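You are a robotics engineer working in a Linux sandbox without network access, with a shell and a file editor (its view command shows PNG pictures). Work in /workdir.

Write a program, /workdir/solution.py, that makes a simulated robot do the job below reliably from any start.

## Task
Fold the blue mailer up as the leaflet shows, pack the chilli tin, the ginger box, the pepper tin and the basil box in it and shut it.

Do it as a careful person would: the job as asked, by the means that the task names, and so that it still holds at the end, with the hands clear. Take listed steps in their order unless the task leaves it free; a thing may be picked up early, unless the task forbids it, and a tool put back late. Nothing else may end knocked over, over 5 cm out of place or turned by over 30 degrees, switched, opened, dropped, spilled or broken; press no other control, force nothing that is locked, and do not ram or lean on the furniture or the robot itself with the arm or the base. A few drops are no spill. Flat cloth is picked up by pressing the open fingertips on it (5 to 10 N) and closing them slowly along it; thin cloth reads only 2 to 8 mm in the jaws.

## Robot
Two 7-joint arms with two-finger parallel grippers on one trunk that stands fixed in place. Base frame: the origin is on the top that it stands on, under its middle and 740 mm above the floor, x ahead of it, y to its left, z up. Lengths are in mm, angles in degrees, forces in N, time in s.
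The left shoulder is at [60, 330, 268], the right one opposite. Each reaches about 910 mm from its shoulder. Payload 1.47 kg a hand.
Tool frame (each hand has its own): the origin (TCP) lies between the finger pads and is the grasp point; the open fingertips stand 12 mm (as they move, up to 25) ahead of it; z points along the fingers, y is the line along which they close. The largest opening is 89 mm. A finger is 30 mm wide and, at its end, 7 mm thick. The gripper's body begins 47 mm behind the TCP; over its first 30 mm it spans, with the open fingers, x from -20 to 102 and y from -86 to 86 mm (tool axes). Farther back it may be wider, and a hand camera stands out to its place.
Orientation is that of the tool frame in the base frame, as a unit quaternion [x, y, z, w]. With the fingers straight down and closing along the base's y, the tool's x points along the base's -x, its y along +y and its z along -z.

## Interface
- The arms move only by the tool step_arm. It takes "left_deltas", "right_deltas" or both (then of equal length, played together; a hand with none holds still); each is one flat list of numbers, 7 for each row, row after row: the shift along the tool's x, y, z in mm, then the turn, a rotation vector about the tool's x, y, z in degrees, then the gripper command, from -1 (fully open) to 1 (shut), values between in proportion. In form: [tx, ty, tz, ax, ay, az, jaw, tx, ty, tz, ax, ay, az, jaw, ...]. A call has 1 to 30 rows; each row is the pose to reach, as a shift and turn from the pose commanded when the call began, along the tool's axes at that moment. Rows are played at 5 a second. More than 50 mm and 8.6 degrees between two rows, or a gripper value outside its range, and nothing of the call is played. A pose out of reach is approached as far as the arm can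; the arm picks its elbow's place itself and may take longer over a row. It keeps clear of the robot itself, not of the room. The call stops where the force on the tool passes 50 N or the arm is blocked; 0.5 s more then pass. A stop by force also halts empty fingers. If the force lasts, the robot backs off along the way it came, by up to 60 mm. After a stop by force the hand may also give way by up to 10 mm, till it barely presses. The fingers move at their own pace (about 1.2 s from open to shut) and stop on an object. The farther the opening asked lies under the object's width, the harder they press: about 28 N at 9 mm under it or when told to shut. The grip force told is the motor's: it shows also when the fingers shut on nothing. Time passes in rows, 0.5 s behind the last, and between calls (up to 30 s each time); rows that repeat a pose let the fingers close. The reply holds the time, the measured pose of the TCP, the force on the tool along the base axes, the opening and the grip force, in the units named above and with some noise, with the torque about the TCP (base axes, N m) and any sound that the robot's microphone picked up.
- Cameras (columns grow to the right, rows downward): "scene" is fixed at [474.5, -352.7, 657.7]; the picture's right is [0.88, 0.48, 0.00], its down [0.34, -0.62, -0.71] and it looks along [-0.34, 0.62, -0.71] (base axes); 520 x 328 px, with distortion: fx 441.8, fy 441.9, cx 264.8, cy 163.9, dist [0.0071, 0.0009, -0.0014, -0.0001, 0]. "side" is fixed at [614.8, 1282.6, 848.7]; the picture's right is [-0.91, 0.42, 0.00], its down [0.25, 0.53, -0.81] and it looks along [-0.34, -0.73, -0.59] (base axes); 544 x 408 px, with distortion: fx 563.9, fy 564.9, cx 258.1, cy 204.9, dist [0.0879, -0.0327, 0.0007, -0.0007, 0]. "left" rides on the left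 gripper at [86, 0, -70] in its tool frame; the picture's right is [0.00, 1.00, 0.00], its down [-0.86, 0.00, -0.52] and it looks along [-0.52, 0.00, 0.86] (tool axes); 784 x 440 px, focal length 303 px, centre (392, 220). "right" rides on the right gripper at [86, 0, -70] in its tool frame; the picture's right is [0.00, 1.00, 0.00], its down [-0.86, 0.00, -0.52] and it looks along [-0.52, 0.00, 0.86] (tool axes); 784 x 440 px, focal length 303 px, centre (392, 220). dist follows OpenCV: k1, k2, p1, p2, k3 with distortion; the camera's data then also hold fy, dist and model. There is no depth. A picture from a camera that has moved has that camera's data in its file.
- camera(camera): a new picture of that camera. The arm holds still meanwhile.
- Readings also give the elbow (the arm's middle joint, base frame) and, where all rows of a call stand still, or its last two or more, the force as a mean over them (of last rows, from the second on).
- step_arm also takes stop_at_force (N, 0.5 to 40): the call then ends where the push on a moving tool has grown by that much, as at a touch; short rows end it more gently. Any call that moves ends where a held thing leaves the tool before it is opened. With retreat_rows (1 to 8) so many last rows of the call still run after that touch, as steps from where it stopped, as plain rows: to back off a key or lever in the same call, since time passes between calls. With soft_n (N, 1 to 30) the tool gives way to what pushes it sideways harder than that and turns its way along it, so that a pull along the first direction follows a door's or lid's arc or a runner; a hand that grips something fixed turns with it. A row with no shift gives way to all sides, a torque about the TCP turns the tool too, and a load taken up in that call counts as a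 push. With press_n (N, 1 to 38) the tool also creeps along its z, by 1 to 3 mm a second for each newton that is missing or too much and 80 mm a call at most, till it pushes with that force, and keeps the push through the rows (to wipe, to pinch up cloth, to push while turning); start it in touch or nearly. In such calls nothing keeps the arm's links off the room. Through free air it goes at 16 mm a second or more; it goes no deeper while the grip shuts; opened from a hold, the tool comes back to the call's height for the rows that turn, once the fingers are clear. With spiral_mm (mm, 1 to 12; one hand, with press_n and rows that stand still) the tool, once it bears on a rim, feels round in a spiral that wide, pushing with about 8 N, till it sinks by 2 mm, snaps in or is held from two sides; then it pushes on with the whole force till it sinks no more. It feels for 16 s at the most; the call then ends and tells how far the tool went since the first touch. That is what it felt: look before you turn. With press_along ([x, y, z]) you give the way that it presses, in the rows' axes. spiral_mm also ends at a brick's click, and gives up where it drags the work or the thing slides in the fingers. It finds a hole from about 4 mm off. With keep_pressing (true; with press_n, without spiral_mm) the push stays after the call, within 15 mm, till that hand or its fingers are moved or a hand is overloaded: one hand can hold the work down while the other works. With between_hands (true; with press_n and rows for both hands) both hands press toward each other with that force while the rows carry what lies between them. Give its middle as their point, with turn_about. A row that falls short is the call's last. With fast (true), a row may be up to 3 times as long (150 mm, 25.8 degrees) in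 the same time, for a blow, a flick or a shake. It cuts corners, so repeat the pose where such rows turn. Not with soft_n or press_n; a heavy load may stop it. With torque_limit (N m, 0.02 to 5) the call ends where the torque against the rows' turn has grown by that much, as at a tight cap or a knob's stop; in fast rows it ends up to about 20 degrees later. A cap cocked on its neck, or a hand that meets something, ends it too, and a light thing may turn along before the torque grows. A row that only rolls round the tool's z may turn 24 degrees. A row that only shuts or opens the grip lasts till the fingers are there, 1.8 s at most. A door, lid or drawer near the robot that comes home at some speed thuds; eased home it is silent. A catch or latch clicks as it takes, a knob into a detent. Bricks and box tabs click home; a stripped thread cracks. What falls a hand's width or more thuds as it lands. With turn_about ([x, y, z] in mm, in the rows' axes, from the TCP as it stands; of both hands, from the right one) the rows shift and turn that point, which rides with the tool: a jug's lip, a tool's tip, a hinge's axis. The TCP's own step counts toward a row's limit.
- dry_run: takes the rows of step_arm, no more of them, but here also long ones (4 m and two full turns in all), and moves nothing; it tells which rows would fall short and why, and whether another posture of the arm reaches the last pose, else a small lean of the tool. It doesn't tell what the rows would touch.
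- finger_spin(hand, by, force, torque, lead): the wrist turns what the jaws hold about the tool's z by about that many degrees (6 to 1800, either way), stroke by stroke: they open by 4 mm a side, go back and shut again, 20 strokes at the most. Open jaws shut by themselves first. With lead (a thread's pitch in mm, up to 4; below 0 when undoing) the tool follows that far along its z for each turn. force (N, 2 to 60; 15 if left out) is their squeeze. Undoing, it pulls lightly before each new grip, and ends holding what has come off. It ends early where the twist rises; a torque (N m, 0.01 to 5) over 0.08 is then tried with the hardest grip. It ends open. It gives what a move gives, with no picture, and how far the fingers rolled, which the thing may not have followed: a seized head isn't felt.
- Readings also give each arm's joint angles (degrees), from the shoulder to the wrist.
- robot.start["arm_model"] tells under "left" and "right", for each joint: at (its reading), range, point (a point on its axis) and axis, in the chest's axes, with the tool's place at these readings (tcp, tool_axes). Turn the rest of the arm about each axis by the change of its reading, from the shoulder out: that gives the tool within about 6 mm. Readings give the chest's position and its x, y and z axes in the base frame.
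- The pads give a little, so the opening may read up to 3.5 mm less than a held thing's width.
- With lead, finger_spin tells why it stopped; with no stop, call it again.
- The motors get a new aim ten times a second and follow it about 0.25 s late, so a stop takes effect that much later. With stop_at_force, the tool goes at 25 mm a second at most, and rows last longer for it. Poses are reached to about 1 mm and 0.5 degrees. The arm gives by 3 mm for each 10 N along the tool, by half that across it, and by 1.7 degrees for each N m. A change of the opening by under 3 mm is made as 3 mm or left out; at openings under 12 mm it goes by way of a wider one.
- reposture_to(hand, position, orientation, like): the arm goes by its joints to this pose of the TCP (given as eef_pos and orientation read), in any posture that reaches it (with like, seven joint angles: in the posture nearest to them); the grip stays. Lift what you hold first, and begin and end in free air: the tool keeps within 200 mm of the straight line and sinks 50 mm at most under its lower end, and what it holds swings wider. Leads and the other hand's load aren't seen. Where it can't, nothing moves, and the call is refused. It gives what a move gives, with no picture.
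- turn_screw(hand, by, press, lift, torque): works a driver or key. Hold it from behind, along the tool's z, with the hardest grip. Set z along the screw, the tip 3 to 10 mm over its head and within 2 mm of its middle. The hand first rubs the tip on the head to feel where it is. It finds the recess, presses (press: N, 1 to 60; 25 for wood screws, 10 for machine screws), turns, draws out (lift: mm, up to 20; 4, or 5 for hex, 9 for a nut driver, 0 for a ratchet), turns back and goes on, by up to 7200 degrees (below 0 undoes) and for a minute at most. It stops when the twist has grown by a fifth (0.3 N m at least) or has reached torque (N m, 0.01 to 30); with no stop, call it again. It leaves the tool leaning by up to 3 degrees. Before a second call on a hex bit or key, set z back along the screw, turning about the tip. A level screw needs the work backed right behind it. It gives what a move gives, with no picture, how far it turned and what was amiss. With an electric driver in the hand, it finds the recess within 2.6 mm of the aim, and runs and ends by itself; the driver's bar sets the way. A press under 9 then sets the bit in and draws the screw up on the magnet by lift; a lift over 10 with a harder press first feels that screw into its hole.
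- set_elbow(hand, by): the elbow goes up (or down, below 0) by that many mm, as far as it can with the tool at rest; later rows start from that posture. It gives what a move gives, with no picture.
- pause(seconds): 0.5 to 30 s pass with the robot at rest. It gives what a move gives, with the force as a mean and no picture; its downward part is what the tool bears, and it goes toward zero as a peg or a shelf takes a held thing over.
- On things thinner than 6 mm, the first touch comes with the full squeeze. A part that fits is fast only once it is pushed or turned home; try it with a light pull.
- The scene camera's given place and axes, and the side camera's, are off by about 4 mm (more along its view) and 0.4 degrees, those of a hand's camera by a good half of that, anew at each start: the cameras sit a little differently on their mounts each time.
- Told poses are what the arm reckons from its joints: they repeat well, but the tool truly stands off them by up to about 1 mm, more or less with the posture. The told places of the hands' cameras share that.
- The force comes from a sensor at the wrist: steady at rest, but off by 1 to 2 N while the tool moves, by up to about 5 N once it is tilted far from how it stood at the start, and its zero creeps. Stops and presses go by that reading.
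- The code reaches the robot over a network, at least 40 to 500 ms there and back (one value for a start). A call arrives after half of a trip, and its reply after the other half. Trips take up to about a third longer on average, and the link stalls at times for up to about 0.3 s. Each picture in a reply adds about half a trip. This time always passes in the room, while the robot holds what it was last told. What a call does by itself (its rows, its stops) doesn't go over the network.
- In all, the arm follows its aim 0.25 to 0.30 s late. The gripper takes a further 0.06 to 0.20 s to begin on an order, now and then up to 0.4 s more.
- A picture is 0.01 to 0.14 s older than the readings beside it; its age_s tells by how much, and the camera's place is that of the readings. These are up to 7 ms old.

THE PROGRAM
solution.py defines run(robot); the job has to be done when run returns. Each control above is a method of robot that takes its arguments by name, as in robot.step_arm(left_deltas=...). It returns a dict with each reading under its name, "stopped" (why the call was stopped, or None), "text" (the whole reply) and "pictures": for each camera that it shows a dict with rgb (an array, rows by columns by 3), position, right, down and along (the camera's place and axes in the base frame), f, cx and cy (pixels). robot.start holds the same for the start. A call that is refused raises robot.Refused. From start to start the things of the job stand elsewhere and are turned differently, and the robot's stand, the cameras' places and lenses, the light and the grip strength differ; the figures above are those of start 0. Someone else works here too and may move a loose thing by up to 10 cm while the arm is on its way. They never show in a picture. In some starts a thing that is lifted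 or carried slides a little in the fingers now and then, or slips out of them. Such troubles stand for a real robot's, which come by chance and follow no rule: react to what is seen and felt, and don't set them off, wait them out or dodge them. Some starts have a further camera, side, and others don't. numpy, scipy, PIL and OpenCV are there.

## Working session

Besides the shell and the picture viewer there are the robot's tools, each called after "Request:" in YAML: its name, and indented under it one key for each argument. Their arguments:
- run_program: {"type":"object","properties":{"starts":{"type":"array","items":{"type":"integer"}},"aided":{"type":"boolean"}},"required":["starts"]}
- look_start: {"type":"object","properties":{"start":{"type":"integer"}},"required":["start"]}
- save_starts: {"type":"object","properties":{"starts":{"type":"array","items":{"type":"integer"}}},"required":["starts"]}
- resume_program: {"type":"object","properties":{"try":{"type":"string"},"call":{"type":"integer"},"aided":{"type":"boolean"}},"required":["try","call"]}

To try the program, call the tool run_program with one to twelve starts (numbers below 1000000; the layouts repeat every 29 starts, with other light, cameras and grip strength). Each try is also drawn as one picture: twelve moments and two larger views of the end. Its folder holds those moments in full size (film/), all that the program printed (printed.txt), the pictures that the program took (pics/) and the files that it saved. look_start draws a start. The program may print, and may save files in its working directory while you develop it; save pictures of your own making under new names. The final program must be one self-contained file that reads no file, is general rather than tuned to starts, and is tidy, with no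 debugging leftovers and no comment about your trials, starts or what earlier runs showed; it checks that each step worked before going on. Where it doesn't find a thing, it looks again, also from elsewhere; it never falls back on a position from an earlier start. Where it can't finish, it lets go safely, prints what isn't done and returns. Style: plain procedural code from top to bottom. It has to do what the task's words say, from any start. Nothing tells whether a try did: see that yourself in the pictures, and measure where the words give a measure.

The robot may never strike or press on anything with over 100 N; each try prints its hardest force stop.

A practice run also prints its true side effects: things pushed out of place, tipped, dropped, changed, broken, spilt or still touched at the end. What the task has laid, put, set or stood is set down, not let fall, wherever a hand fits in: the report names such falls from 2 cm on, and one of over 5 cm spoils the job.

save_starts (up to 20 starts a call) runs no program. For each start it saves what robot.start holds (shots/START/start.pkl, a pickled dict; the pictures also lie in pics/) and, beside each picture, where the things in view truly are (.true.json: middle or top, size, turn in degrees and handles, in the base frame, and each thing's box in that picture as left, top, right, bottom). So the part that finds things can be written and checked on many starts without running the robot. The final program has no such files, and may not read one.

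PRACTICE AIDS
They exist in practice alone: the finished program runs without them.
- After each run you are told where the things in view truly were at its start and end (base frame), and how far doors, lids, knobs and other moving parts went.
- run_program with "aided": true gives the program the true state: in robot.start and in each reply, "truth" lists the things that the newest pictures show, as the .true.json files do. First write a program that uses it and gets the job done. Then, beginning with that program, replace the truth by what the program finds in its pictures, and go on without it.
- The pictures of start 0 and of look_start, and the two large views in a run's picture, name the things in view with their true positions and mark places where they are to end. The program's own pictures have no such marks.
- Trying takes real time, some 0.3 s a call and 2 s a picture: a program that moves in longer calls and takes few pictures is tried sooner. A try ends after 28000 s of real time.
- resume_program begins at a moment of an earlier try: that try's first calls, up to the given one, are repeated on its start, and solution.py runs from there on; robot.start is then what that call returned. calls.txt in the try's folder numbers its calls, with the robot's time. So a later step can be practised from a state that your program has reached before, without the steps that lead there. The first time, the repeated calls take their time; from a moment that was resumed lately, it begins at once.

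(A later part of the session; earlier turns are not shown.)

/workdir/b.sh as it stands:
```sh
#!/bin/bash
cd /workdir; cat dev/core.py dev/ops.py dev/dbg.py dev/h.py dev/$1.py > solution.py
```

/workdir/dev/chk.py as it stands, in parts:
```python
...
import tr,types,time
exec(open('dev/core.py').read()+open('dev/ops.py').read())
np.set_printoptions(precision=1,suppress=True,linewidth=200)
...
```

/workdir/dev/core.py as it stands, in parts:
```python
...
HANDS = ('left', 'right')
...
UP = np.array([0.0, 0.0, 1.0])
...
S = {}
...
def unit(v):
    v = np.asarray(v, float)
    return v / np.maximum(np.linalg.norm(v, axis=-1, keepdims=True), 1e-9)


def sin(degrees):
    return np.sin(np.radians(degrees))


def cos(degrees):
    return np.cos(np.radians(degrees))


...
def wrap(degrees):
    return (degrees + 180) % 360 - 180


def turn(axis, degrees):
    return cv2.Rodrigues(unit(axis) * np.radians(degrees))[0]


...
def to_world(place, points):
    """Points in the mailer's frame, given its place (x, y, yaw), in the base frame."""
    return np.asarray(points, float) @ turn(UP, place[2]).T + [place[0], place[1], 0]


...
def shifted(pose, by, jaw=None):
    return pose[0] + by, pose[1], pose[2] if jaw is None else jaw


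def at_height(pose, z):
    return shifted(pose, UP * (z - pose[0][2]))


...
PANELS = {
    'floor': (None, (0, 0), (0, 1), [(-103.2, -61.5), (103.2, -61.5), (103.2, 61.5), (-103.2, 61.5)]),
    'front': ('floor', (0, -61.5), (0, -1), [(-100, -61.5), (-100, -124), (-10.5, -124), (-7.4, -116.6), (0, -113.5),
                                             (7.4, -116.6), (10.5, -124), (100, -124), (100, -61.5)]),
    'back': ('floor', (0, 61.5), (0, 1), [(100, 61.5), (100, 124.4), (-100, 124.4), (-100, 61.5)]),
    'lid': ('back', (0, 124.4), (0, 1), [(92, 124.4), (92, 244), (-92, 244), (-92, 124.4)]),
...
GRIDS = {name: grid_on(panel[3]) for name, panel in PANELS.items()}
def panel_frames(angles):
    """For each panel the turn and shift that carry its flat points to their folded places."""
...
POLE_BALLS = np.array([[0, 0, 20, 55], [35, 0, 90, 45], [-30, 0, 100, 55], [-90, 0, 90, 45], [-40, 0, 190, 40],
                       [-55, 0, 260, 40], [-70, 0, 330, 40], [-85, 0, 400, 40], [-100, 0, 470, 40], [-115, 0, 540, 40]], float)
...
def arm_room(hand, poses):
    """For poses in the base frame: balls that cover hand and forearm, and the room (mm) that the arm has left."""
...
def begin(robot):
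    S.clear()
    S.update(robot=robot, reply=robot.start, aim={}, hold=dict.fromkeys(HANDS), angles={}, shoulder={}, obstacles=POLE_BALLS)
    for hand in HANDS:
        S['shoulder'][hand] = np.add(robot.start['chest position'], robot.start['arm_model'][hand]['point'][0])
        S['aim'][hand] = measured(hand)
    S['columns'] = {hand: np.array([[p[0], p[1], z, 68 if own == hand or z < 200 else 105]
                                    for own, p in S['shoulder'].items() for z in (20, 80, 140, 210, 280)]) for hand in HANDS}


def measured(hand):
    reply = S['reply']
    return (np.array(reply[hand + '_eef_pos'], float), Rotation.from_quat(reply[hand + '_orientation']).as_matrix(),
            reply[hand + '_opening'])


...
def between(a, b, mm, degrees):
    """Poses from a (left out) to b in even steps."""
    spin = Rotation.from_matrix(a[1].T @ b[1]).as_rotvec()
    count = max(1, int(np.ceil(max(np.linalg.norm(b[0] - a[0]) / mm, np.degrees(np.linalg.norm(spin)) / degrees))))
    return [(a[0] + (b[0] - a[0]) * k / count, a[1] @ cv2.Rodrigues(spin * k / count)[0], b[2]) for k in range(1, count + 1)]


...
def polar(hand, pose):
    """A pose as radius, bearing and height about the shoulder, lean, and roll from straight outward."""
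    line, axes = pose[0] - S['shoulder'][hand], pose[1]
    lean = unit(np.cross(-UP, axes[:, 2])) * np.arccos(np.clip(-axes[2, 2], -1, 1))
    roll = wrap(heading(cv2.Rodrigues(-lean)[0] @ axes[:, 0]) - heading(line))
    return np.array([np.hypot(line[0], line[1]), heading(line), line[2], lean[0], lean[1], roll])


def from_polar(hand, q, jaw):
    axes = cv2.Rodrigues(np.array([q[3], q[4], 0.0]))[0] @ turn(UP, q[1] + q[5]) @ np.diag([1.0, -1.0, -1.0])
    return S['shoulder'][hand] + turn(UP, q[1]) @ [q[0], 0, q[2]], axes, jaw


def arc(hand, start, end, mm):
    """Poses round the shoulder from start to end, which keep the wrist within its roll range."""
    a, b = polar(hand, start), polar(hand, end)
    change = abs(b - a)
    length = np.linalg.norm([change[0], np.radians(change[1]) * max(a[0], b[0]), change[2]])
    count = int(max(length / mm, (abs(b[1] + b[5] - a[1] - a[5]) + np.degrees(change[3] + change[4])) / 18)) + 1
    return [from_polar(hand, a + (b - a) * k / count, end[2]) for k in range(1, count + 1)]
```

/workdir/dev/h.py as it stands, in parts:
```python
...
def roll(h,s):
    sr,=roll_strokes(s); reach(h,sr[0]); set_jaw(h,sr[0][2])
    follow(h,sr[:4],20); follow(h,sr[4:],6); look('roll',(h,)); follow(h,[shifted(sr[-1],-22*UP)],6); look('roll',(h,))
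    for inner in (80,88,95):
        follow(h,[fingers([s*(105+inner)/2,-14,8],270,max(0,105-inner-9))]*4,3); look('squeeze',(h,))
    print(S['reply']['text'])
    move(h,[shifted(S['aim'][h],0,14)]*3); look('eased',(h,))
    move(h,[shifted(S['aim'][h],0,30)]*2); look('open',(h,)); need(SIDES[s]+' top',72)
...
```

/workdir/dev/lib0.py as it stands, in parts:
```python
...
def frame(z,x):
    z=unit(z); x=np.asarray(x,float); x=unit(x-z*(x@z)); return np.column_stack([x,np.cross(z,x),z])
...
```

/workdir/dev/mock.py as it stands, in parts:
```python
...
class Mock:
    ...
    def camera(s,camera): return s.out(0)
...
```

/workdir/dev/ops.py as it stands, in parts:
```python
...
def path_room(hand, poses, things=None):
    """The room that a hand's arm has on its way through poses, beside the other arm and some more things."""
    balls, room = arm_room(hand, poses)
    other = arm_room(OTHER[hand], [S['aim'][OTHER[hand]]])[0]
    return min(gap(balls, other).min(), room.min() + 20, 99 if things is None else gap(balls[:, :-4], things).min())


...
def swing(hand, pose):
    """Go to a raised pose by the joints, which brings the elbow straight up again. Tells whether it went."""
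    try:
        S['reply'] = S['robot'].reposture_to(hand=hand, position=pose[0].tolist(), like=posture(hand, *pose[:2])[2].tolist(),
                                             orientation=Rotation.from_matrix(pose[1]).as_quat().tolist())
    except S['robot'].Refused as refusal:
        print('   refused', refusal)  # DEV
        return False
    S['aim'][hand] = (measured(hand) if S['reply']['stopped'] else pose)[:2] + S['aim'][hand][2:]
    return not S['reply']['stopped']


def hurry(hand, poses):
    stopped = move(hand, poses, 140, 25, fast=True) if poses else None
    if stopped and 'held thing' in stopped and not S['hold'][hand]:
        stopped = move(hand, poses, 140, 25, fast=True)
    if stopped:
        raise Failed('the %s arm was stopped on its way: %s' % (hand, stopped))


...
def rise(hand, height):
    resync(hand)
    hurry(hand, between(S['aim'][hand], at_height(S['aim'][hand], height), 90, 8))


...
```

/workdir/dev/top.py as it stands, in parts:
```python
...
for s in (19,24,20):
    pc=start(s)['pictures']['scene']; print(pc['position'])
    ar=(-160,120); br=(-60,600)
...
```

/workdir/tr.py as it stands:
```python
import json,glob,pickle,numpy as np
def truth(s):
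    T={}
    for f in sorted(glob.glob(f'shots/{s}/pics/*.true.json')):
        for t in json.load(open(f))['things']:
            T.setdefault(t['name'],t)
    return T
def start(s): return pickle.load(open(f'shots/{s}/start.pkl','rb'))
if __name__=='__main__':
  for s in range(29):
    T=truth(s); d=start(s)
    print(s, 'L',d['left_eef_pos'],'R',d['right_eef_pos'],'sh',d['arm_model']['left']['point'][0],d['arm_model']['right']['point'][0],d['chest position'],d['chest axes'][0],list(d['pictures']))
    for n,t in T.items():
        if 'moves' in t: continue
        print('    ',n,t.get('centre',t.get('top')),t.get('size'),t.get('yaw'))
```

```bash
cd /workdir && cat > dev/vis.py <<'E'


# ---------------------------------------------------------------- pictures

BLUE, WARM = 0.25, -0.25


def prepared(name, shot):
    """A picture made ready for measuring. Its tone is high on blue card and low on wood and cut edges."""
    rgb, f, centre = np.ascontiguousarray(shot['rgb']), shot['f'], np.array([shot['cx'], shot['cy']]) - 0.5
    if shot.get('dist') is not None:
        lens, plain = (np.array([[f, 0, centre[0]], [0, fy, centre[1]], [0, 0, 1]]) for fy in (shot['fy'], f))
        rgb = cv2.undistort(rgb, lens, np.array(shot['dist'], float), None, plain)
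    rgb = cv2.GaussianBlur(np.float32(rgb), (0, 0), 0.6) + 3
    arms = [arm_room(hand, [measured(hand)])[0][0] for hand in HANDS]
    balls = np.vstack([(arm[:8] if hand == name else arm) + [0, 0, 0, 4] for hand, arm in zip(HANDS, arms)]
                      + [POLE_BALLS, S['columns']['left'][:5], S['columns']['right'][5:]])
    return dict(name=name, rgb=rgb, tone=np.log(rgb[..., 2] / rgb[..., 0]), f=f, centre=centre, balls=balls,
                eye=np.array(shot['position'], float), axes=np.array([shot['right'], shot['down'], shot['along']], float))


def pictures(names):
    return [prepared(name, S['robot'].camera(camera=name)['pictures'][name]) for name in names if name in S['mounts']]


def project(view, points, mount=None):
    """Where points of the base frame lie in a picture, allowing for the shift and turn of the camera on its mount."""
    mount = S['mounts'][view['name']] if mount is None else mount
    local = (points - view['eye']) @ (cv2.Rodrigues(np.radians(mount[3:]))[0] @ view['axes']).T - mount[:3]
    return np.where(local[..., 2:] > 20, view['f'] * local[..., :2] / np.maximum(local[..., 2:], 20) + view['centre'], -999.0)


def sample(image, pixels):
    """An image's values at an array of pixels (rows by columns by 2); NaN outside it."""
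    return cv2.remap(image, np.float32(pixels), None, cv2.INTER_LINEAR, borderValue=(np.nan,) * 3)


def tone_at(view, pixels):
    return sample(view['tone'], pixels) - S['casts'][view['name']]


def behind_robot(view, points):
    rays, centres = points - view['eye'], view['balls'][:, :3] - view['eye']
    length = np.linalg.norm(rays, axis=-1, keepdims=True)
    ahead = rays / length @ centres.T
    nearest = np.clip(ahead, 0, length)
    return (np.sum(centres ** 2, 1) - 2 * nearest * ahead + nearest ** 2 < view['balls'][:, 3] ** 2).any(-1)


# ---------------------------------------------------------------- finding the mailer

def blank_edges():
    """Points along the panels' outlines: their panel's number, place, outward way and whether the card is cut there."""
    found = []
    for k, (name, (parent, _, _, outline)) in enumerate(PANELS.items()):
        joined = [np.float32(panel[3]) for other, panel in PANELS.items() if other == parent or panel[0] == name]
        for a, b in zip(np.array(outline), np.roll(outline, -1, 0)):
            out, count = unit([b[1] - a[1], a[0] - b[0]]), int(np.linalg.norm(b - a) / 6)
            for point in np.linspace(a, b, count + 2)[1:-1]:
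                cut = all(cv2.pointPolygonTest(other, tuple(point + out), False) < 0 for other in joined)
                found.append([k, *point, 1.5, *out, 0, cut])
    found = np.array(found)
    return found[:, 0].astype(int), found[:, 1:4], found[:, 4:7], found[:, 7] > 0


EDGE_PANEL, EDGE_POINT, EDGE_OUT, EDGE_CUT = blank_edges()
PANEL_AT = np.full((640, 640), -1, np.int8)
for _k, _panel in enumerate(PANELS.values()):
    cv2.fillPoly(PANEL_AT, [np.int32(np.round(_panel[3])) + 320], _k)


def world_frames(place, angles):
    """The axes and shifts (arrays) that carry each flat panel to its place in the base frame."""
    frames = panel_frames(angles)
    return turn(UP, place[2]) @ np.array([frames[name][0] for name in PANELS]), to_world(place, [frames[name][1] for name in PANELS])


def carried(frames, panels, points):
    return np.einsum('nij,nj->ni', frames[0][panels], points) + frames[1][panels]


def card_along(eye, frames, points):
    """How far behind each point (before it, below 0) the line of sight through it first meets card."""
    axes, shifts = frames
    start, rays = np.einsum('pij,pi->pj', axes, eye - shifts)[:, None], unit(points - eye) @ axes
    far = (1.5 - start[..., 2]) / np.where(abs(rays[..., 2]) < 1e-6, 1e-6, rays[..., 2])
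    cell = np.clip(np.round(start + far[..., None] * rays) + 320, 0, 639).astype(int)
    hit = (PANEL_AT[cell[..., 1], cell[..., 0]] == np.arange(len(axes))[:, None]) & (far > 0)
    return np.where(hit, far, 9999).min(0) - np.linalg.norm(points - eye, axis=1)


def edges_in(view, frames):
    """The edge points where a picture should pass from blue to brown: their numbers, flat places, pixels and outward ways."""
    axes = frames[0][EDGE_PANEL]
    sight = unit(np.einsum('nij,ni->nj', axes, view['eye'] - carried(frames, EDGE_PANEL, EDGE_POINT)))
    facing, side = sight[:, 2:], np.sum(sight * EDGE_OUT, 1, keepdims=True)
    face = np.sign(facing) * UP
    outward = unit(EDGE_OUT * abs(facing) - face * side)
    flat = EDGE_POINT + 1.5 * np.where(EDGE_CUT[:, None], face, outward)
    points, beside, beyond, inside, rim = (carried(frames, EDGE_PANEL, flat + by) for by in (
        0, np.cross(EDGE_OUT, UP), 4.5 * outward, -4 * outward, EDGE_OUT - 3 * face))
    pixels = project(view, points)
    normals = unit(project(view, beside) - pixels) @ [[0, 1], [-1, 0]]
    normals *= np.sign(np.sum(normals * (project(view, beyond) - pixels), 1, keepdims=True))
    depth = card_along(view['eye'], frames, np.vstack([points, beyond, inside, rim])).reshape(4, -1)
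    strip = EDGE_CUT & (depth[3] > 0) & (3 * side[:, 0] * view['f'] > 2 * np.linalg.norm(points - view['eye'], axis=1))
    within = ((pixels > 4) & (pixels < np.array(view['tone'].shape[::-1]) - 5)).all(1)
    shown = within & (depth[0] > -1) & (depth[2] < 999) & ((depth[1] > 999) | strip) & ~behind_robot(view, points)
    shown &= EDGE_CUT | (abs(facing[:, 0]) > 0.15)
    return np.flatnonzero(shown), flat[shown], pixels[shown], normals[shown]


def edge_offsets(view, pixels, normals, reach):
    """How many pixels outward of each given one the nearest end of blue lies; NaN where there is none."""
    if not len(pixels):
        return np.zeros(0)
    ts = np.arange(-reach - 3, reach + 4.0)
    line, along = pixels[:, None] + ts[:, None] * normals[:, None], (normals @ [[0, 1], [-1, 0]])[:, None]
    rgb = sum(sample(view['rgb'], line + k * along) for k in (-3, -1.5, 0, 1.5, 3)) / 5
    tone = np.log(rgb[..., 2] / rgb[..., 0]) - S['casts'][view['name']]
    windows = np.lib.stride_tricks.sliding_window_view(tone, 6, 1)
    blue, brown = windows[..., :3].max(-1), windows[..., 3:].min(-1)
    level = (blue + brown) / 2
    ends = (blue > BLUE) & (brown < 0.05) & (blue - brown > 0.4) & (windows[..., 2] >= level) & (windows[..., 3] < level)
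    offsets = np.where(ends, ts[2:-3] + (windows[..., 2] - level) / np.maximum(windows[..., 2] - windows[..., 3], 1e-6), 999)
    nearest = offsets[np.arange(len(pixels)), abs(offsets).argmin(1)]
    return np.where(nearest < 999, nearest, np.nan)


def fit(views, place, angles, slack, reaches=(16, 10, 6, 4, 3), calibrate=()):
    """Fit the mailer's place, and the angles named in slack (degrees of leeway), to the edges in some pictures.

    The mounts of the cameras in calibrate are fitted as well. Returns place, angles and the place's uncertainty in mm.
    """
    def unpack(x):
        mounts = dict(zip(calibrate, x[3 + len(slack):].reshape(-1, 6)))
        return x[:3], dict(angles, **dict(zip(slack, x[3:]))), mounts

    def pixels_at(x, found):
        where, folds, mounts = unpack(x)
        frames = world_frames(where, folds)
        return np.concatenate([np.sum(project(view, carried(frames, EDGE_PANEL[ks], flat), mounts.get(view['name'])) * normals, 1)
                               for view, (ks, flat, _, normals) in zip(views, found)])

    x = np.r_[place, [angles.get(name, 0.0) for name in slack], np.ravel([S['mounts'][name] for name in calibrate])]
    prior = np.r_[x[:3 + len(slack)], np.zeros(6 * len(calibrate))]
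    stiffness = np.r_[30, 30, 15, list(slack.values()), [2, 2, 3, 0.22, 0.22, 0.22] * len(calibrate)] ** -2.0
    for reach in reaches:
        where, folds, mounts = unpack(x)
        S['mounts'].update(mounts)
        found = [edges_in(view, world_frames(where, folds)) for view in views]
        offsets = np.concatenate([edge_offsets(view, edges[2], edges[3], reach) for view, edges in zip(views, found)])
        now = pixels_at(x, found)
        slopes = np.stack([(pixels_at(x + 0.05 * way, found) - now) / 0.05 for way in np.eye(len(x))], 1)
        slopes, offsets, step = slopes[np.isfinite(offsets)], offsets[np.isfinite(offsets)], 0 * x
        for scale in (reach, reach / 2, reach / 4, reach / 4):
            weights = 0.1 / (1 + ((offsets - slopes @ step) / scale) ** 2)
            normal = slopes.T * weights @ slopes + np.diag(stiffness)
            step = np.linalg.solve(normal, slopes.T * weights @ offsets + stiffness * (prior - x))
        x = x + step
    where, folds, mounts = unpack(x)
    S['mounts'].update(mounts)
    return where, folds, np.sqrt(np.diag(np.linalg.inv(normal))[:3] @ [1, 1, 4])


def agreement(views, place, angles, panels=PANELS):
    """How many of some panels' edge points the pictures should show, and how many of them they do."""
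    frames, wanted = world_frames(place, angles), np.isin(list(PANELS), list(panels))[EDGE_PANEL]
    offsets = []
    for view in views:
        ks, _, pixels, normals = edges_in(view, frames)
        offsets += list(edge_offsets(view, pixels[wanted[ks]], normals[wanted[ks]], 3))
    return len(offsets), np.sum(np.abs(offsets) < 2.5)


def blueness(view, points):
    """1 where a picture shows blue at a point, -1 where it shows wood and about 0 where it can't tell."""
    tone = tone_at(view, project(view, points))
    return np.where(np.isnan(tone), 0, np.where(tone > BLUE, 1, np.where(tone < WARM, -1, -0.15)))


def mailer_points(angles, panels=PANELS):
    frames = panel_frames(angles)
    return np.vstack([GRIDS[name] @ frames[name][0].T + frames[name][1] for name in panels])


def search(views, middle, spread):
    """The place, within spread of middle, where the mailer as it is folded now covers most blue and least wood."""
    points, random = mailer_points(S['angles'])[::2], np.random.default_rng(0)

    def scores(places):
        c, s = cos(places[:, 2:]), sin(places[:, 2:])
        world = np.dstack([places[:, :1] + c * points[:, 0] - s * points[:, 1], places[:, 1:2] + s * points[:, 0] + c * points[:, 1],
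                           0 * c + points[:, 2]])
        return sum(blueness(view, world).mean(1) for view in views)

    places = middle + random.uniform(-1, 1, (6000, 3)) * spread
    for count, size in ((120, 30), (120, 20), (60, 12), (30, 7), (10, 4), (5, 2)):
        places = places[np.argsort(-scores(places))[:count]]
        tries = places[:, None] + random.normal(0, 1, (count, 16, 3)) * [size, size, size / 2.5] * (np.arange(16) > 0)[:, None]
        places = tries[np.arange(count), scores(tries.reshape(-1, 3)).reshape(count, 16).argmax(1)]
    return places[scores(places).argmax()]
E
python - <<'E'
s=open('/workdir/dev/core.py').read()
s=s.replace("angles={}, shoulder={}, obstacles=POLE_BALLS)","angles=dict.fromkeys(PANELS, 0.0), shoulder={},\n             obstacles=POLE_BALLS, mounts={name: np.zeros(6) for name in robot.start['pictures']}, casts=dict.fromkeys(robot.start['pictures'], 0.0))")
open('/workdir/dev/core.py','w').write(s)
s=open('/workdir/dev/chk.py').read().replace("open('dev/ops.py').read())","open('dev/vis.py').read()+open('dev/ops.py').read())")
s+='''
def draw(view,place,angles,reach=3,scale=1):
    im=np.uint8(np.clip(view['rgb'][...,::-1]*1.25,0,255)).copy(); im=cv2.resize(im,None,fx=scale,fy=scale)
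    ks,_,px,n=edges_in(view,world_frames(place,angles)); o=edge_offsets(view,px,n,reach)
    for p,d in zip(px,o): cv2.circle(im,tuple(np.int32(((p+.5)*scale-.5)*16)),16,(0,255,0) if abs(d)<1.2 else (0,255,255) if abs(d)<99 else (0,0,255),-1,16,4)
    return im
def montage(ims,c,size=None,f='/tmp/m.png'):
    size=size or ims[0].shape[1::-1]; ims=[cv2.resize(i,size,interpolation=cv2.INTER_AREA) for i in ims]
    while len(ims)%c: ims.append(ims[0]*0)
    cv2.imwrite(f,np.vstack([np.hstack(ims[i:i+c]) for i in range(0,len(ims),c)]))
def boot(s):
    begin(types.SimpleNamespace(start=tr.start(s))); return [prepared(n,p) for n,p in S['reply']['pictures'].items()]
'''
open('/workdir/dev/chk.py','w').write(s)
E
cat > /tmp/c.py <<'E'
exec(open('dev/chk.py').read())
import os
for s in sorted(int(k) for k in os.listdir('shots')):
    V=boot(s); m=tr.truth(s)['blue mailer']; T=np.array([*m['centre'][:2],m['yaw']]); t=time.time()
    V2=[v for v in V if v['name']!='side']
    p=search(V2,np.array([300,0,0]),[400,600,180]); t1=time.time(); q,_,u=fit(V2,p,{},{}); e=lambda p:np.r_[(p-T)[:2],wrap(p[2]-T[2])]
    print(s,e(p),e(q),round(u,1),agreement(V2,q,{}),round(t1-t,2),round(time.time()-t1,2))
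E
python /tmp/c.py
```

```text
0 [ 3.6 -7.5  3.9] [ 2.4 -4.8  1. ] 0.9 (393, np.int64(359)) 0.6 0.11
1 [-0.5 10.1  3.5] [0.8 3.5 0. ] 0.9 (415, np.int64(324)) 0.52 0.12
2 [-6.3 16.4  1.8] [-1.3  6.3 -0.3] 1.1 (373, np.int64(338)) 0.54 0.12
3 [-10.2 -21.3   1. ] [-2.6 -1.9  0.6] 1.1 (403, np.int64(209)) 0.55 0.1
4 [-15.1  -7.9   0.7] [-3.  -1.7 -0.1] 1.7 (299, np.int64(268)) 0.55 0.11
5 [2.5 6.3 1.6] [ 4.2 -1.5 -0.6] 1.2 (349, np.int64(293)) 0.61 0.08
6 [-12.7   4.    0.6] [-1.7  2.7 -0.4] 0.8 (375, np.int64(366)) 0.49 0.1
7 [ 3.1 16.5  3.9] [1.3 2.4 0.2] 0.8 (416, np.int64(404)) 0.52 0.1
8 [ 3.  -5.4  3.1] [ 1.   3.3 -0.4] 1.2 (326, np.int64(309)) 0.48 0.09
9 [-4.1  7.2  2.9] [0.3 1.1 0.1] 1.0 (320, np.int64(311)) 0.52 0.1
10 [-1.9  5.6  3. ] [ 2.   2.  -0.4] 0.9 (375, np.int64(365)) 0.56 0.11
11 [-7.9 -0.2  3.5] [ 0.1 -1.8 -0.1] 0.9 (406, np.int64(193)) 0.55 0.11
12 [-4.8 -5.9  0.1] [-0.9  0.  -0.3] 0.9 (380, np.int64(261)) 0.54 0.12
13 [ 8.9 -3.6  2.9] [ 2.9 -0.6 -0.5] 1.3 (347, np.int64(277)) 0.6 0.1
14 [-10.   -5.8   0.1] [ 2.4 -0.4 -0.3] 0.8 (350, np.int64(341)) 0.51 0.1
15 [ 13.4 -26.    0.7] [ -2.5 -15.3  -0.4] 3.3 (169, np.int64(132)) 0.46 0.1
16 [-6.5 -3.   1.5] [-3.7  7.1  0.2] 1.1 (383, np.int64(340)) 0.51 0.1
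17 [-3.3 -3.1  0.2] [ 5.2 -2.7  0.8] 1.1 (354, np.int64(322)) 0.54 0.13
18 [-8.2 -4.8 -0.1] [2.1 0.9 0.1] 1.1 (408, np.int64(374)) 0.53 0.1
19 [-4.7  3.3  3.2] [-4.3 -2.7  0.6] 1.1 (389, np.int64(286)) 0.57 0.11
20 [-13.1  14.1  -1.2] [-0.3  2.4 -1. ] 1.6 (283, np.int64(254)) 0.56 0.1
21 [ 11.2 -17.6  -8.5] [ 3.9 -1.7 -0.4] 1.4 (255, np.int64(246)) 0.51 0.1
22 [-2.8 -2.7  0.1] [ 0.4 -1.9  0. ] 0.9 (331, np.int64(197)) 0.63 0.12
23 [-12.9   0.3  -1.2] [-2.3  2.5  0.1] 1.1 (333, np.int64(298)) 0.58 0.11
24 [-3.7 -4.2  0.7] [ 1.3 -2.5 -0.7] 1.0 (333, np.int64(285)) 0.53 0.1
25 [-12.9  -6.    0.4] [ 0.9 -1.   0.1] 1.4 (294, np.int64(277)) 0.48 0.11
26 [-8.5 12.1  6.1] [-0.7 -1.9  0.2] 1.1 (382, np.int64(267)) 0.58 0.11
27 [-3.7 -0.   2.1] [-1.1 -0.3 -0.3] 0.6 (647, np.int64(630)) 0.57 0.12
28 [ 0.1 14.4 -0.1] [-0.9  0.  -0.6] 1.1 (349, np.int64(233)) 0.53 0.11
29 [-7.6 -2.7  0.7] [-0.2 -0.1  0.5] 1.1 (434, np.int64(279)) 0.57 0.11
30 [ -5.6 -10.1  -0. ] [-0.3  0.2  0.1] 0.8 (449, np.int64(423)) 0.59 0.1
31 [-9.5  6.2  2.7] [ 1.4 -0.6 -0.2] 0.9 (398, np.int64(383)) 0.62 0.11
40 [ 3.4 11.2  0.6] [1.9 1.9 0.6] 1.2 (279, np.int64(249)) 0.42 0.08
44 [-3.5  9.5  3.6] [ 0.9  0.3 -0.2] 1.2 (178, np.int64(114)) 0.49 0.09
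49 [-4.3 -1.7  3.1] [ 0.9  1.3 -0.3] 1.4 (236, np.int64(216)) 0.56 0.08
53 [  0.2 -26.9  -8.3] [ 2.7 -6.9 -0.2] 1.5 (303, np.int64(245)) 0.48 0.12
56 [-7.8  5.1  3.7] [-2.3 -0.6 -0.2] 0.7 (405, np.int64(389)) 0.53 0.1
57 [-5.8 -2.7  3. ] [-3.  -9.7  0.5] 1.3 (400, np.int64(308)) 0.49 0.1
60 [-8.6  8.8  2.6] [ 0.9 -1.5 -0. ] 0.9 (406, np.int64(392)) 0.49 0.1
69 [-1.9  2.9  3. ] [ 1.8  0.4 -0.3] 1.1 (339, np.int64(291)) 0.56 0.1
85 [-8.8  2.   2.6] [-3.5  0.6 -0.1] 0.6 (578, np.int64(567)) 0.45 0.1
86 [6.1 9.5 1.8] [ 2.1  3.4 -1.4] 1.4 (385, np.int64(249)) 0.52 0.1
89 [-2.4 -0.   2.2] [ 1.5  0.5 -0.2] 1.0 (409, np.int64(394)) 0.47 0.11
118 [-11.1   6.    2.1] [-2.5 -0.  -0.1] 1.2 (444, np.int64(372)) 0.5 0.11
147 [-5.4  2.5  0.8] [-1.6  2.1 -0.3] 1.2 (344, np.int64(277)) 0.54 0.11
```

```bash
cd /workdir && cat > dev/m10.py <<'E'
def lookouts(hand):
    """Poses high over the table from which a hand's camera looks all round, the nearest first."""
    way = np.sign(polar(hand, S['aim'][hand])[5] + 0.01)
    return [from_polar(hand, [300, -15 if hand == 'left' else 15, 335 - S['shoulder'][hand][2], 0, 0, way * roll], 0.0)
            for roll in (135, 45, -45, -135)]
def way_up(hand):
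    start = S['aim'][hand]
    return between(start, at_height(start, 335), 60, 8) + arc(hand, at_height(start, 335), lookouts(hand)[0], 60)
def main():
    shots=[]
    for hand in sorted(HANDS, key=lambda hand: -path_room(hand, way_up(hand))):
        print(hand,path_room(hand, way_up(hand)),polar(hand,S['aim'][hand]),S['reply'][hand+'_joint angles']); hurry(hand, way_up(hand))
    for hand in HANDS:
        for pose in lookouts(hand):
            hurry(hand, arc(hand, S['aim'][hand], pose, 60)+[pose])
            r=S['robot'].camera(camera=hand); shots.append({k:v for k,v in r.items()})
    for c in ('scene','side'):
        if c in S['mounts']: r=S['robot'].camera(camera=c); shots.append(dict(r))
    pickle.dump(shots,open('shots.pkl','wb'))
E
sed -i 's#dev/core.py dev/ops.py#dev/core.py dev/vis.py dev/ops.py#' b.sh; ./b.sh m10; for s in $(ls shots); do python dev/mock.py $s | cut -c1-120| tr '\n' ' ' | sed -E 's/\.[0-9]+//g; s/ +/ /g'; echo; done; rm -f shots.pkl
```

```text
left 29 [400 88 -2 -0. -0. 91] [-86, -14, -1, 125, -0, 68, 91] right 29 [537 41 22 0. -0. 138] [33, 11, 9, 92, -1, 76, -137] 
left 29 [400 88 64 0. -0. 91] [-86, -15, -1, 115, -0, 79, 91] right 29 [544 42 -22 0. -0. 137] [34, 13, 9, 97, -2, 69, -135] 
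left 29 [400 88 74 -0. -0. 91] [-86, -15, -2, 113, -0, 81, 91] right 29 [540. 42. 54 0. -0. 138. ] [35, 12, 7, 85, -1, 81, -136] 
left 29 [ 516 -50 71 -0. -0. -129. ] [47, 7, 4, 89, -0, 82, -128] right 22 [ 292 -24 -20 0. -0. -155] [-56, -41, 25, 145, 17, 73, 138] 
left 29 [400 88 75 0. -0. 91] [-86, -15, -2, 113, -0, 81, 91] right 29 [486 47 69 -0. -0. 132] [53, 1, -6, 97, 0, 81, -132] 
left 29 [400 88 56 -0. -0. 91] [-86, -15, -2, 116, -0, 78, 91] right 29 [536 41 -18 0. -0. 138] [33, 12, 8, 98, -2, 69, -137] 
left 29 [400 88 36 0. -0. 91] [-86, -15, -1, 120, -0, 75, 91] right 29 [547 42 -32 -0. -0. 137] [37, 14, 6, 97, -1, 68, -135] 
left 29 [400 88 -0 0. -0. 91] [-88, -14, -0, 125, -0, 69, 91] right 29 [556 44 -11 0. -0. 135] [39, 16, 5, 92, -1, 72, -134] 
left 29 [400 88 75 0. -0. 91] [-86, -15, -2, 113, -0, 81, 91] right 29 [528 40 57 0. -0. 139] [30, 10, 11, 88, -2, 81, -138] 
left 29 [ 398 -22 4 -0. 0. -157] [39, -15, -14, 125, -4, 70, -153] right 27 [400 12 -30 0. -0. 167] [80, -29, -59, 128, -26, 70, -144] 
left 29 [400 88 3 0. -0. 91] [-88, -14, 0, 125, 0, 69, 91] right 29 [558 38 -18 0. -0. 141] [25, 16, 14, 92, -4, 71, -138] 
left 29 [400 88 74 -0. -0. 91] [-86, -15, -1, 113, -0, 81, 91] right 29 [551 43 -1. 0. -0. 136] [38, 14, 5, 91, -1, 73, -135] 
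left 29 [400 88 74 0. -0. 91] [-86, -15, -2, 113, -0, 81, 91] right 29 [522 39 66 0. -0. 140] [29, 9, 11, 88, -1, 82, -139] 
left 29 [400. 88 48 0. -0. 91] [-86, -15, -1, 118, -0, 77, 91] right 29 [498 48 39. 0. -0. 131] [44, 3, 4, 99, -0, 76, -131] 
left 29 [400 88 -14 0. -0. 91] [-87, -14, -1, 127, -0, 66, 91] right 29 [544 42 -10 0. -0. 137] [36, 13, 6, 95, -1, 71, -136] 
right 29 [401 36 66 0. -0. 143] [47, -15, -8, 115, -2, 79, -141] left 25 [ 318 -10 44 0. -0. -169] [60, -41, -35, 130, -23, 85, -145] 
left 29 [400 88 71 0. -0. 91] [-86, -15, -1, 114, -0, 80, 91] right 29 [561 45. 3 0. -0. 135. ] [41, 16, 4, 88, -1, 74, -134] 
left 29 [400 88 22 -0. 0. 91] [-87, -15, -0, 122, -0, 72, 91] right 29 [545 42 -3 0. -0. 137] [36, 13, 7, 93, -1, 72, -136] 
left 29 [400 88 -27 0. -0. 91] [-88, -13, -0, 129, -0, 64, 91] right 29 [544 42 -26 0. -0. 137] [35, 14, 7, 97, -1, 68, -136] 
right 29 [417 38 32 -0. -0. 141] [37, -12, 1, 117, 0, 74, -141] left 15 [378 0 23 -0. 0. 179] [-53, -28, 43, 125, 19, 77, 161] 
left 29 [401 88 75. 0. -0. 91] [-86, -15, -1, 113, -0, 81, 91] right 29 [572 46 22. 0. -0. 133] [43, 19, 3, 82, -1, 78, -132] 
right 29 [531 40 33. 0. -0. 139] [32, 10, 9, 92, -1, 77, -138] left 28 [302 13 73 0. 0. 166] [-90, -59, 42, 125, 36, 103, 124] 
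left 29 [ 534. -41. 70. -0. -0. -138] [33, 11, 8, 84, -1, 83, -137] right 27 [ 370. -13. 9 0. -0. -167. ] [-62, -29, 40, 128, 19, 74, 149] 
left 29 [ 561 -44 -7 0. -0. -135] [33, 17, 13, 90, -4, 73, -132] right 29 [399 -88 74 0. -0. -91] [-87, -15, -1, 113, -0, 81, 91] 
left 29 [400 88 47 0. -0. 91] [-86, -15, -1, 118, -0, 76, 91] right 29 [518 51 59 0. -0. 128] [47, 7, 4, 91, -0, 81, -128] 
left 29 [400 88 -23 -0. -0. 91] [-88, -13, -0, 128, -0, 65, 91] right 29 [494 48 9 0. -0. 131] [44, 3, 4, 105, -0, 71, -131] 
left 29 [400 88 54 0. -0. 91] [-86, -15, -1, 117, -0, 78, 91] right 29 [494 48 46 0. -0. 131] [43, 2, 4, 99, -0, 77, -131] 
left 29 [400 88 35 0. -0. 91] [-85, -15, -2, 120, -0, 74, 91] right 29 [538 41 43 0. -0. 138] [34, 12, 7, 88, -1, 79, -137] 
left 29 [400 88 44 -0. 0. 91] [-86, -15, -1, 118, -0, 76, 91] right 29 [560 44 -0 0. -0. 135] [41, 16, 4, 89, -1, 74, -134] 
left 29 [ 552 -43 -35 0. -0. -136] [43, 15, -0, 96, 0, 68, -136] right 29 [ 400 -71 67. 0. -0. -108] [-68, -15, -3, 115, -0, 80, 109] 
left 29 [ 424 -26 -12 0. -0. -153] [39, -9, -12, 122, -2, 66, -151] right 29 [397 22 -20 0. -0. 157] [82, -25, -52, 127, -21, 69, -139] 
right 29 [420 39 26. 0. -0. 140] [38, -11, 0, 118, 0, 73, -141] left 15 [ 423 -0 51 -0. -0. -179. ] [92, -45, -63, 110, -39, 92, -145] 
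left 29 [401 88 57 0. -0. 91] [-87, -15, -1, 116, -0, 78, 91] right 29 [489 47 66 0. -0. 132] [42, 2, 5, 97, -0, 80, -132] 
right 29 [443 29. -4 0. -0. 151. ] [32, -6, -2, 117, -0, 68, -150] left 24 [ 312 -9 59 0. -0. -170] [32, -34, -17, 129, -9, 83, -160] 
left 29 [ 549 -38 -9 -0. 0. -141] [23, 15, 17, 93, -4, 72, -138] right 29 [ 418 -23 -24 0. -0. -156] [-75, -15, 47, 125, 12, 66, 146] 
left 29 [ 490 -47 65 0. -0. -132] [43, 2, 4, 96, -0, 80, -132] right 29 [400 -88 -24 0. -0. -91] [-90, -13, 1, 128, 0, 64, 90] 
left 29 [400 88 26 0. -0. 91] [-86, -15, -1, 121, -0, 73, 91] right 29 [513. 50 67 0. -0. 129] [46, 6, 4, 91, -0, 82, -129] 
left 29 [400 88 75 0. -0. 91] [-86, -15, -1, 113, -0, 81, 91] right 29 [543 42 -30 -0. -0. 137] [33, 14, 9, 97, -2, 68, -135] 
left 29 [ 555 -44 -55. -0. -0. -135] [39, 17, 5, 97, -1, 65, -134] right 29 [ 328 -14 52 0. -0. -165] [-55, -35, 29, 128, 17, 83, 147] 
left 29 [400 88 -31 0. -0. 91] [-89, -13, 0, 129, 0, 63, 91] right 29 [509 50 33 0. -0. 130. ] [45, 5, 4, 97, -0, 76, -129] 
left 29 [400 88 74 0. -0. 91] [-86, -15, -1, 113, -0, 81, 91] right 29 [554 43 -1. 0. -0. 136] [40, 15, 4, 91, -1, 73, -135] 
left 29 [ 597 -32 -27 0. -0. -147] [9, 27, 29, 81, -13, 74, -139] right 15 [276 2 74 -0. -0. 177] [66, -56, -35, 129, -29, 99, -140] 
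left 29 [ 551. -43 -55 0. -0. -136] [34, 16, 9, 99, -3, 64, -134] right 29 [401 -88 -6 -0. 0. -91. ] [-84, -14, -3, 126, -1, 68, 92] 
left 29 [400 88 76 0. -0. 91] [-86, -15, -1, 113, -0, 81, 91] right 29 [538 41 27 0. -0. 138] [33, 11, 9, 91, -2, 76, -136] 
left 29 [400 88 -26. 0. -0. 91] [-88, -13, -0, 129, -0, 64, 91] right 29 [493 48. 48 0. -0. 132. ] [43, 2, 4, 99, -0, 78, -131] 
```

```bash
cd /workdir && python - <<'E'
s=open('dev/m10.py').read()
s=s.replace("; hurry(hand, way_up(hand))","\n        S['aim'][hand]=shifted(S['aim'][hand],0,0.0); rise(hand,335)\n        if not swing(hand,lookouts(hand)[0]): hurry(hand, way_up(hand))")
open('dev/m10.py','w').write(s)
E
./b.sh m10
```

```text
(no output)
```

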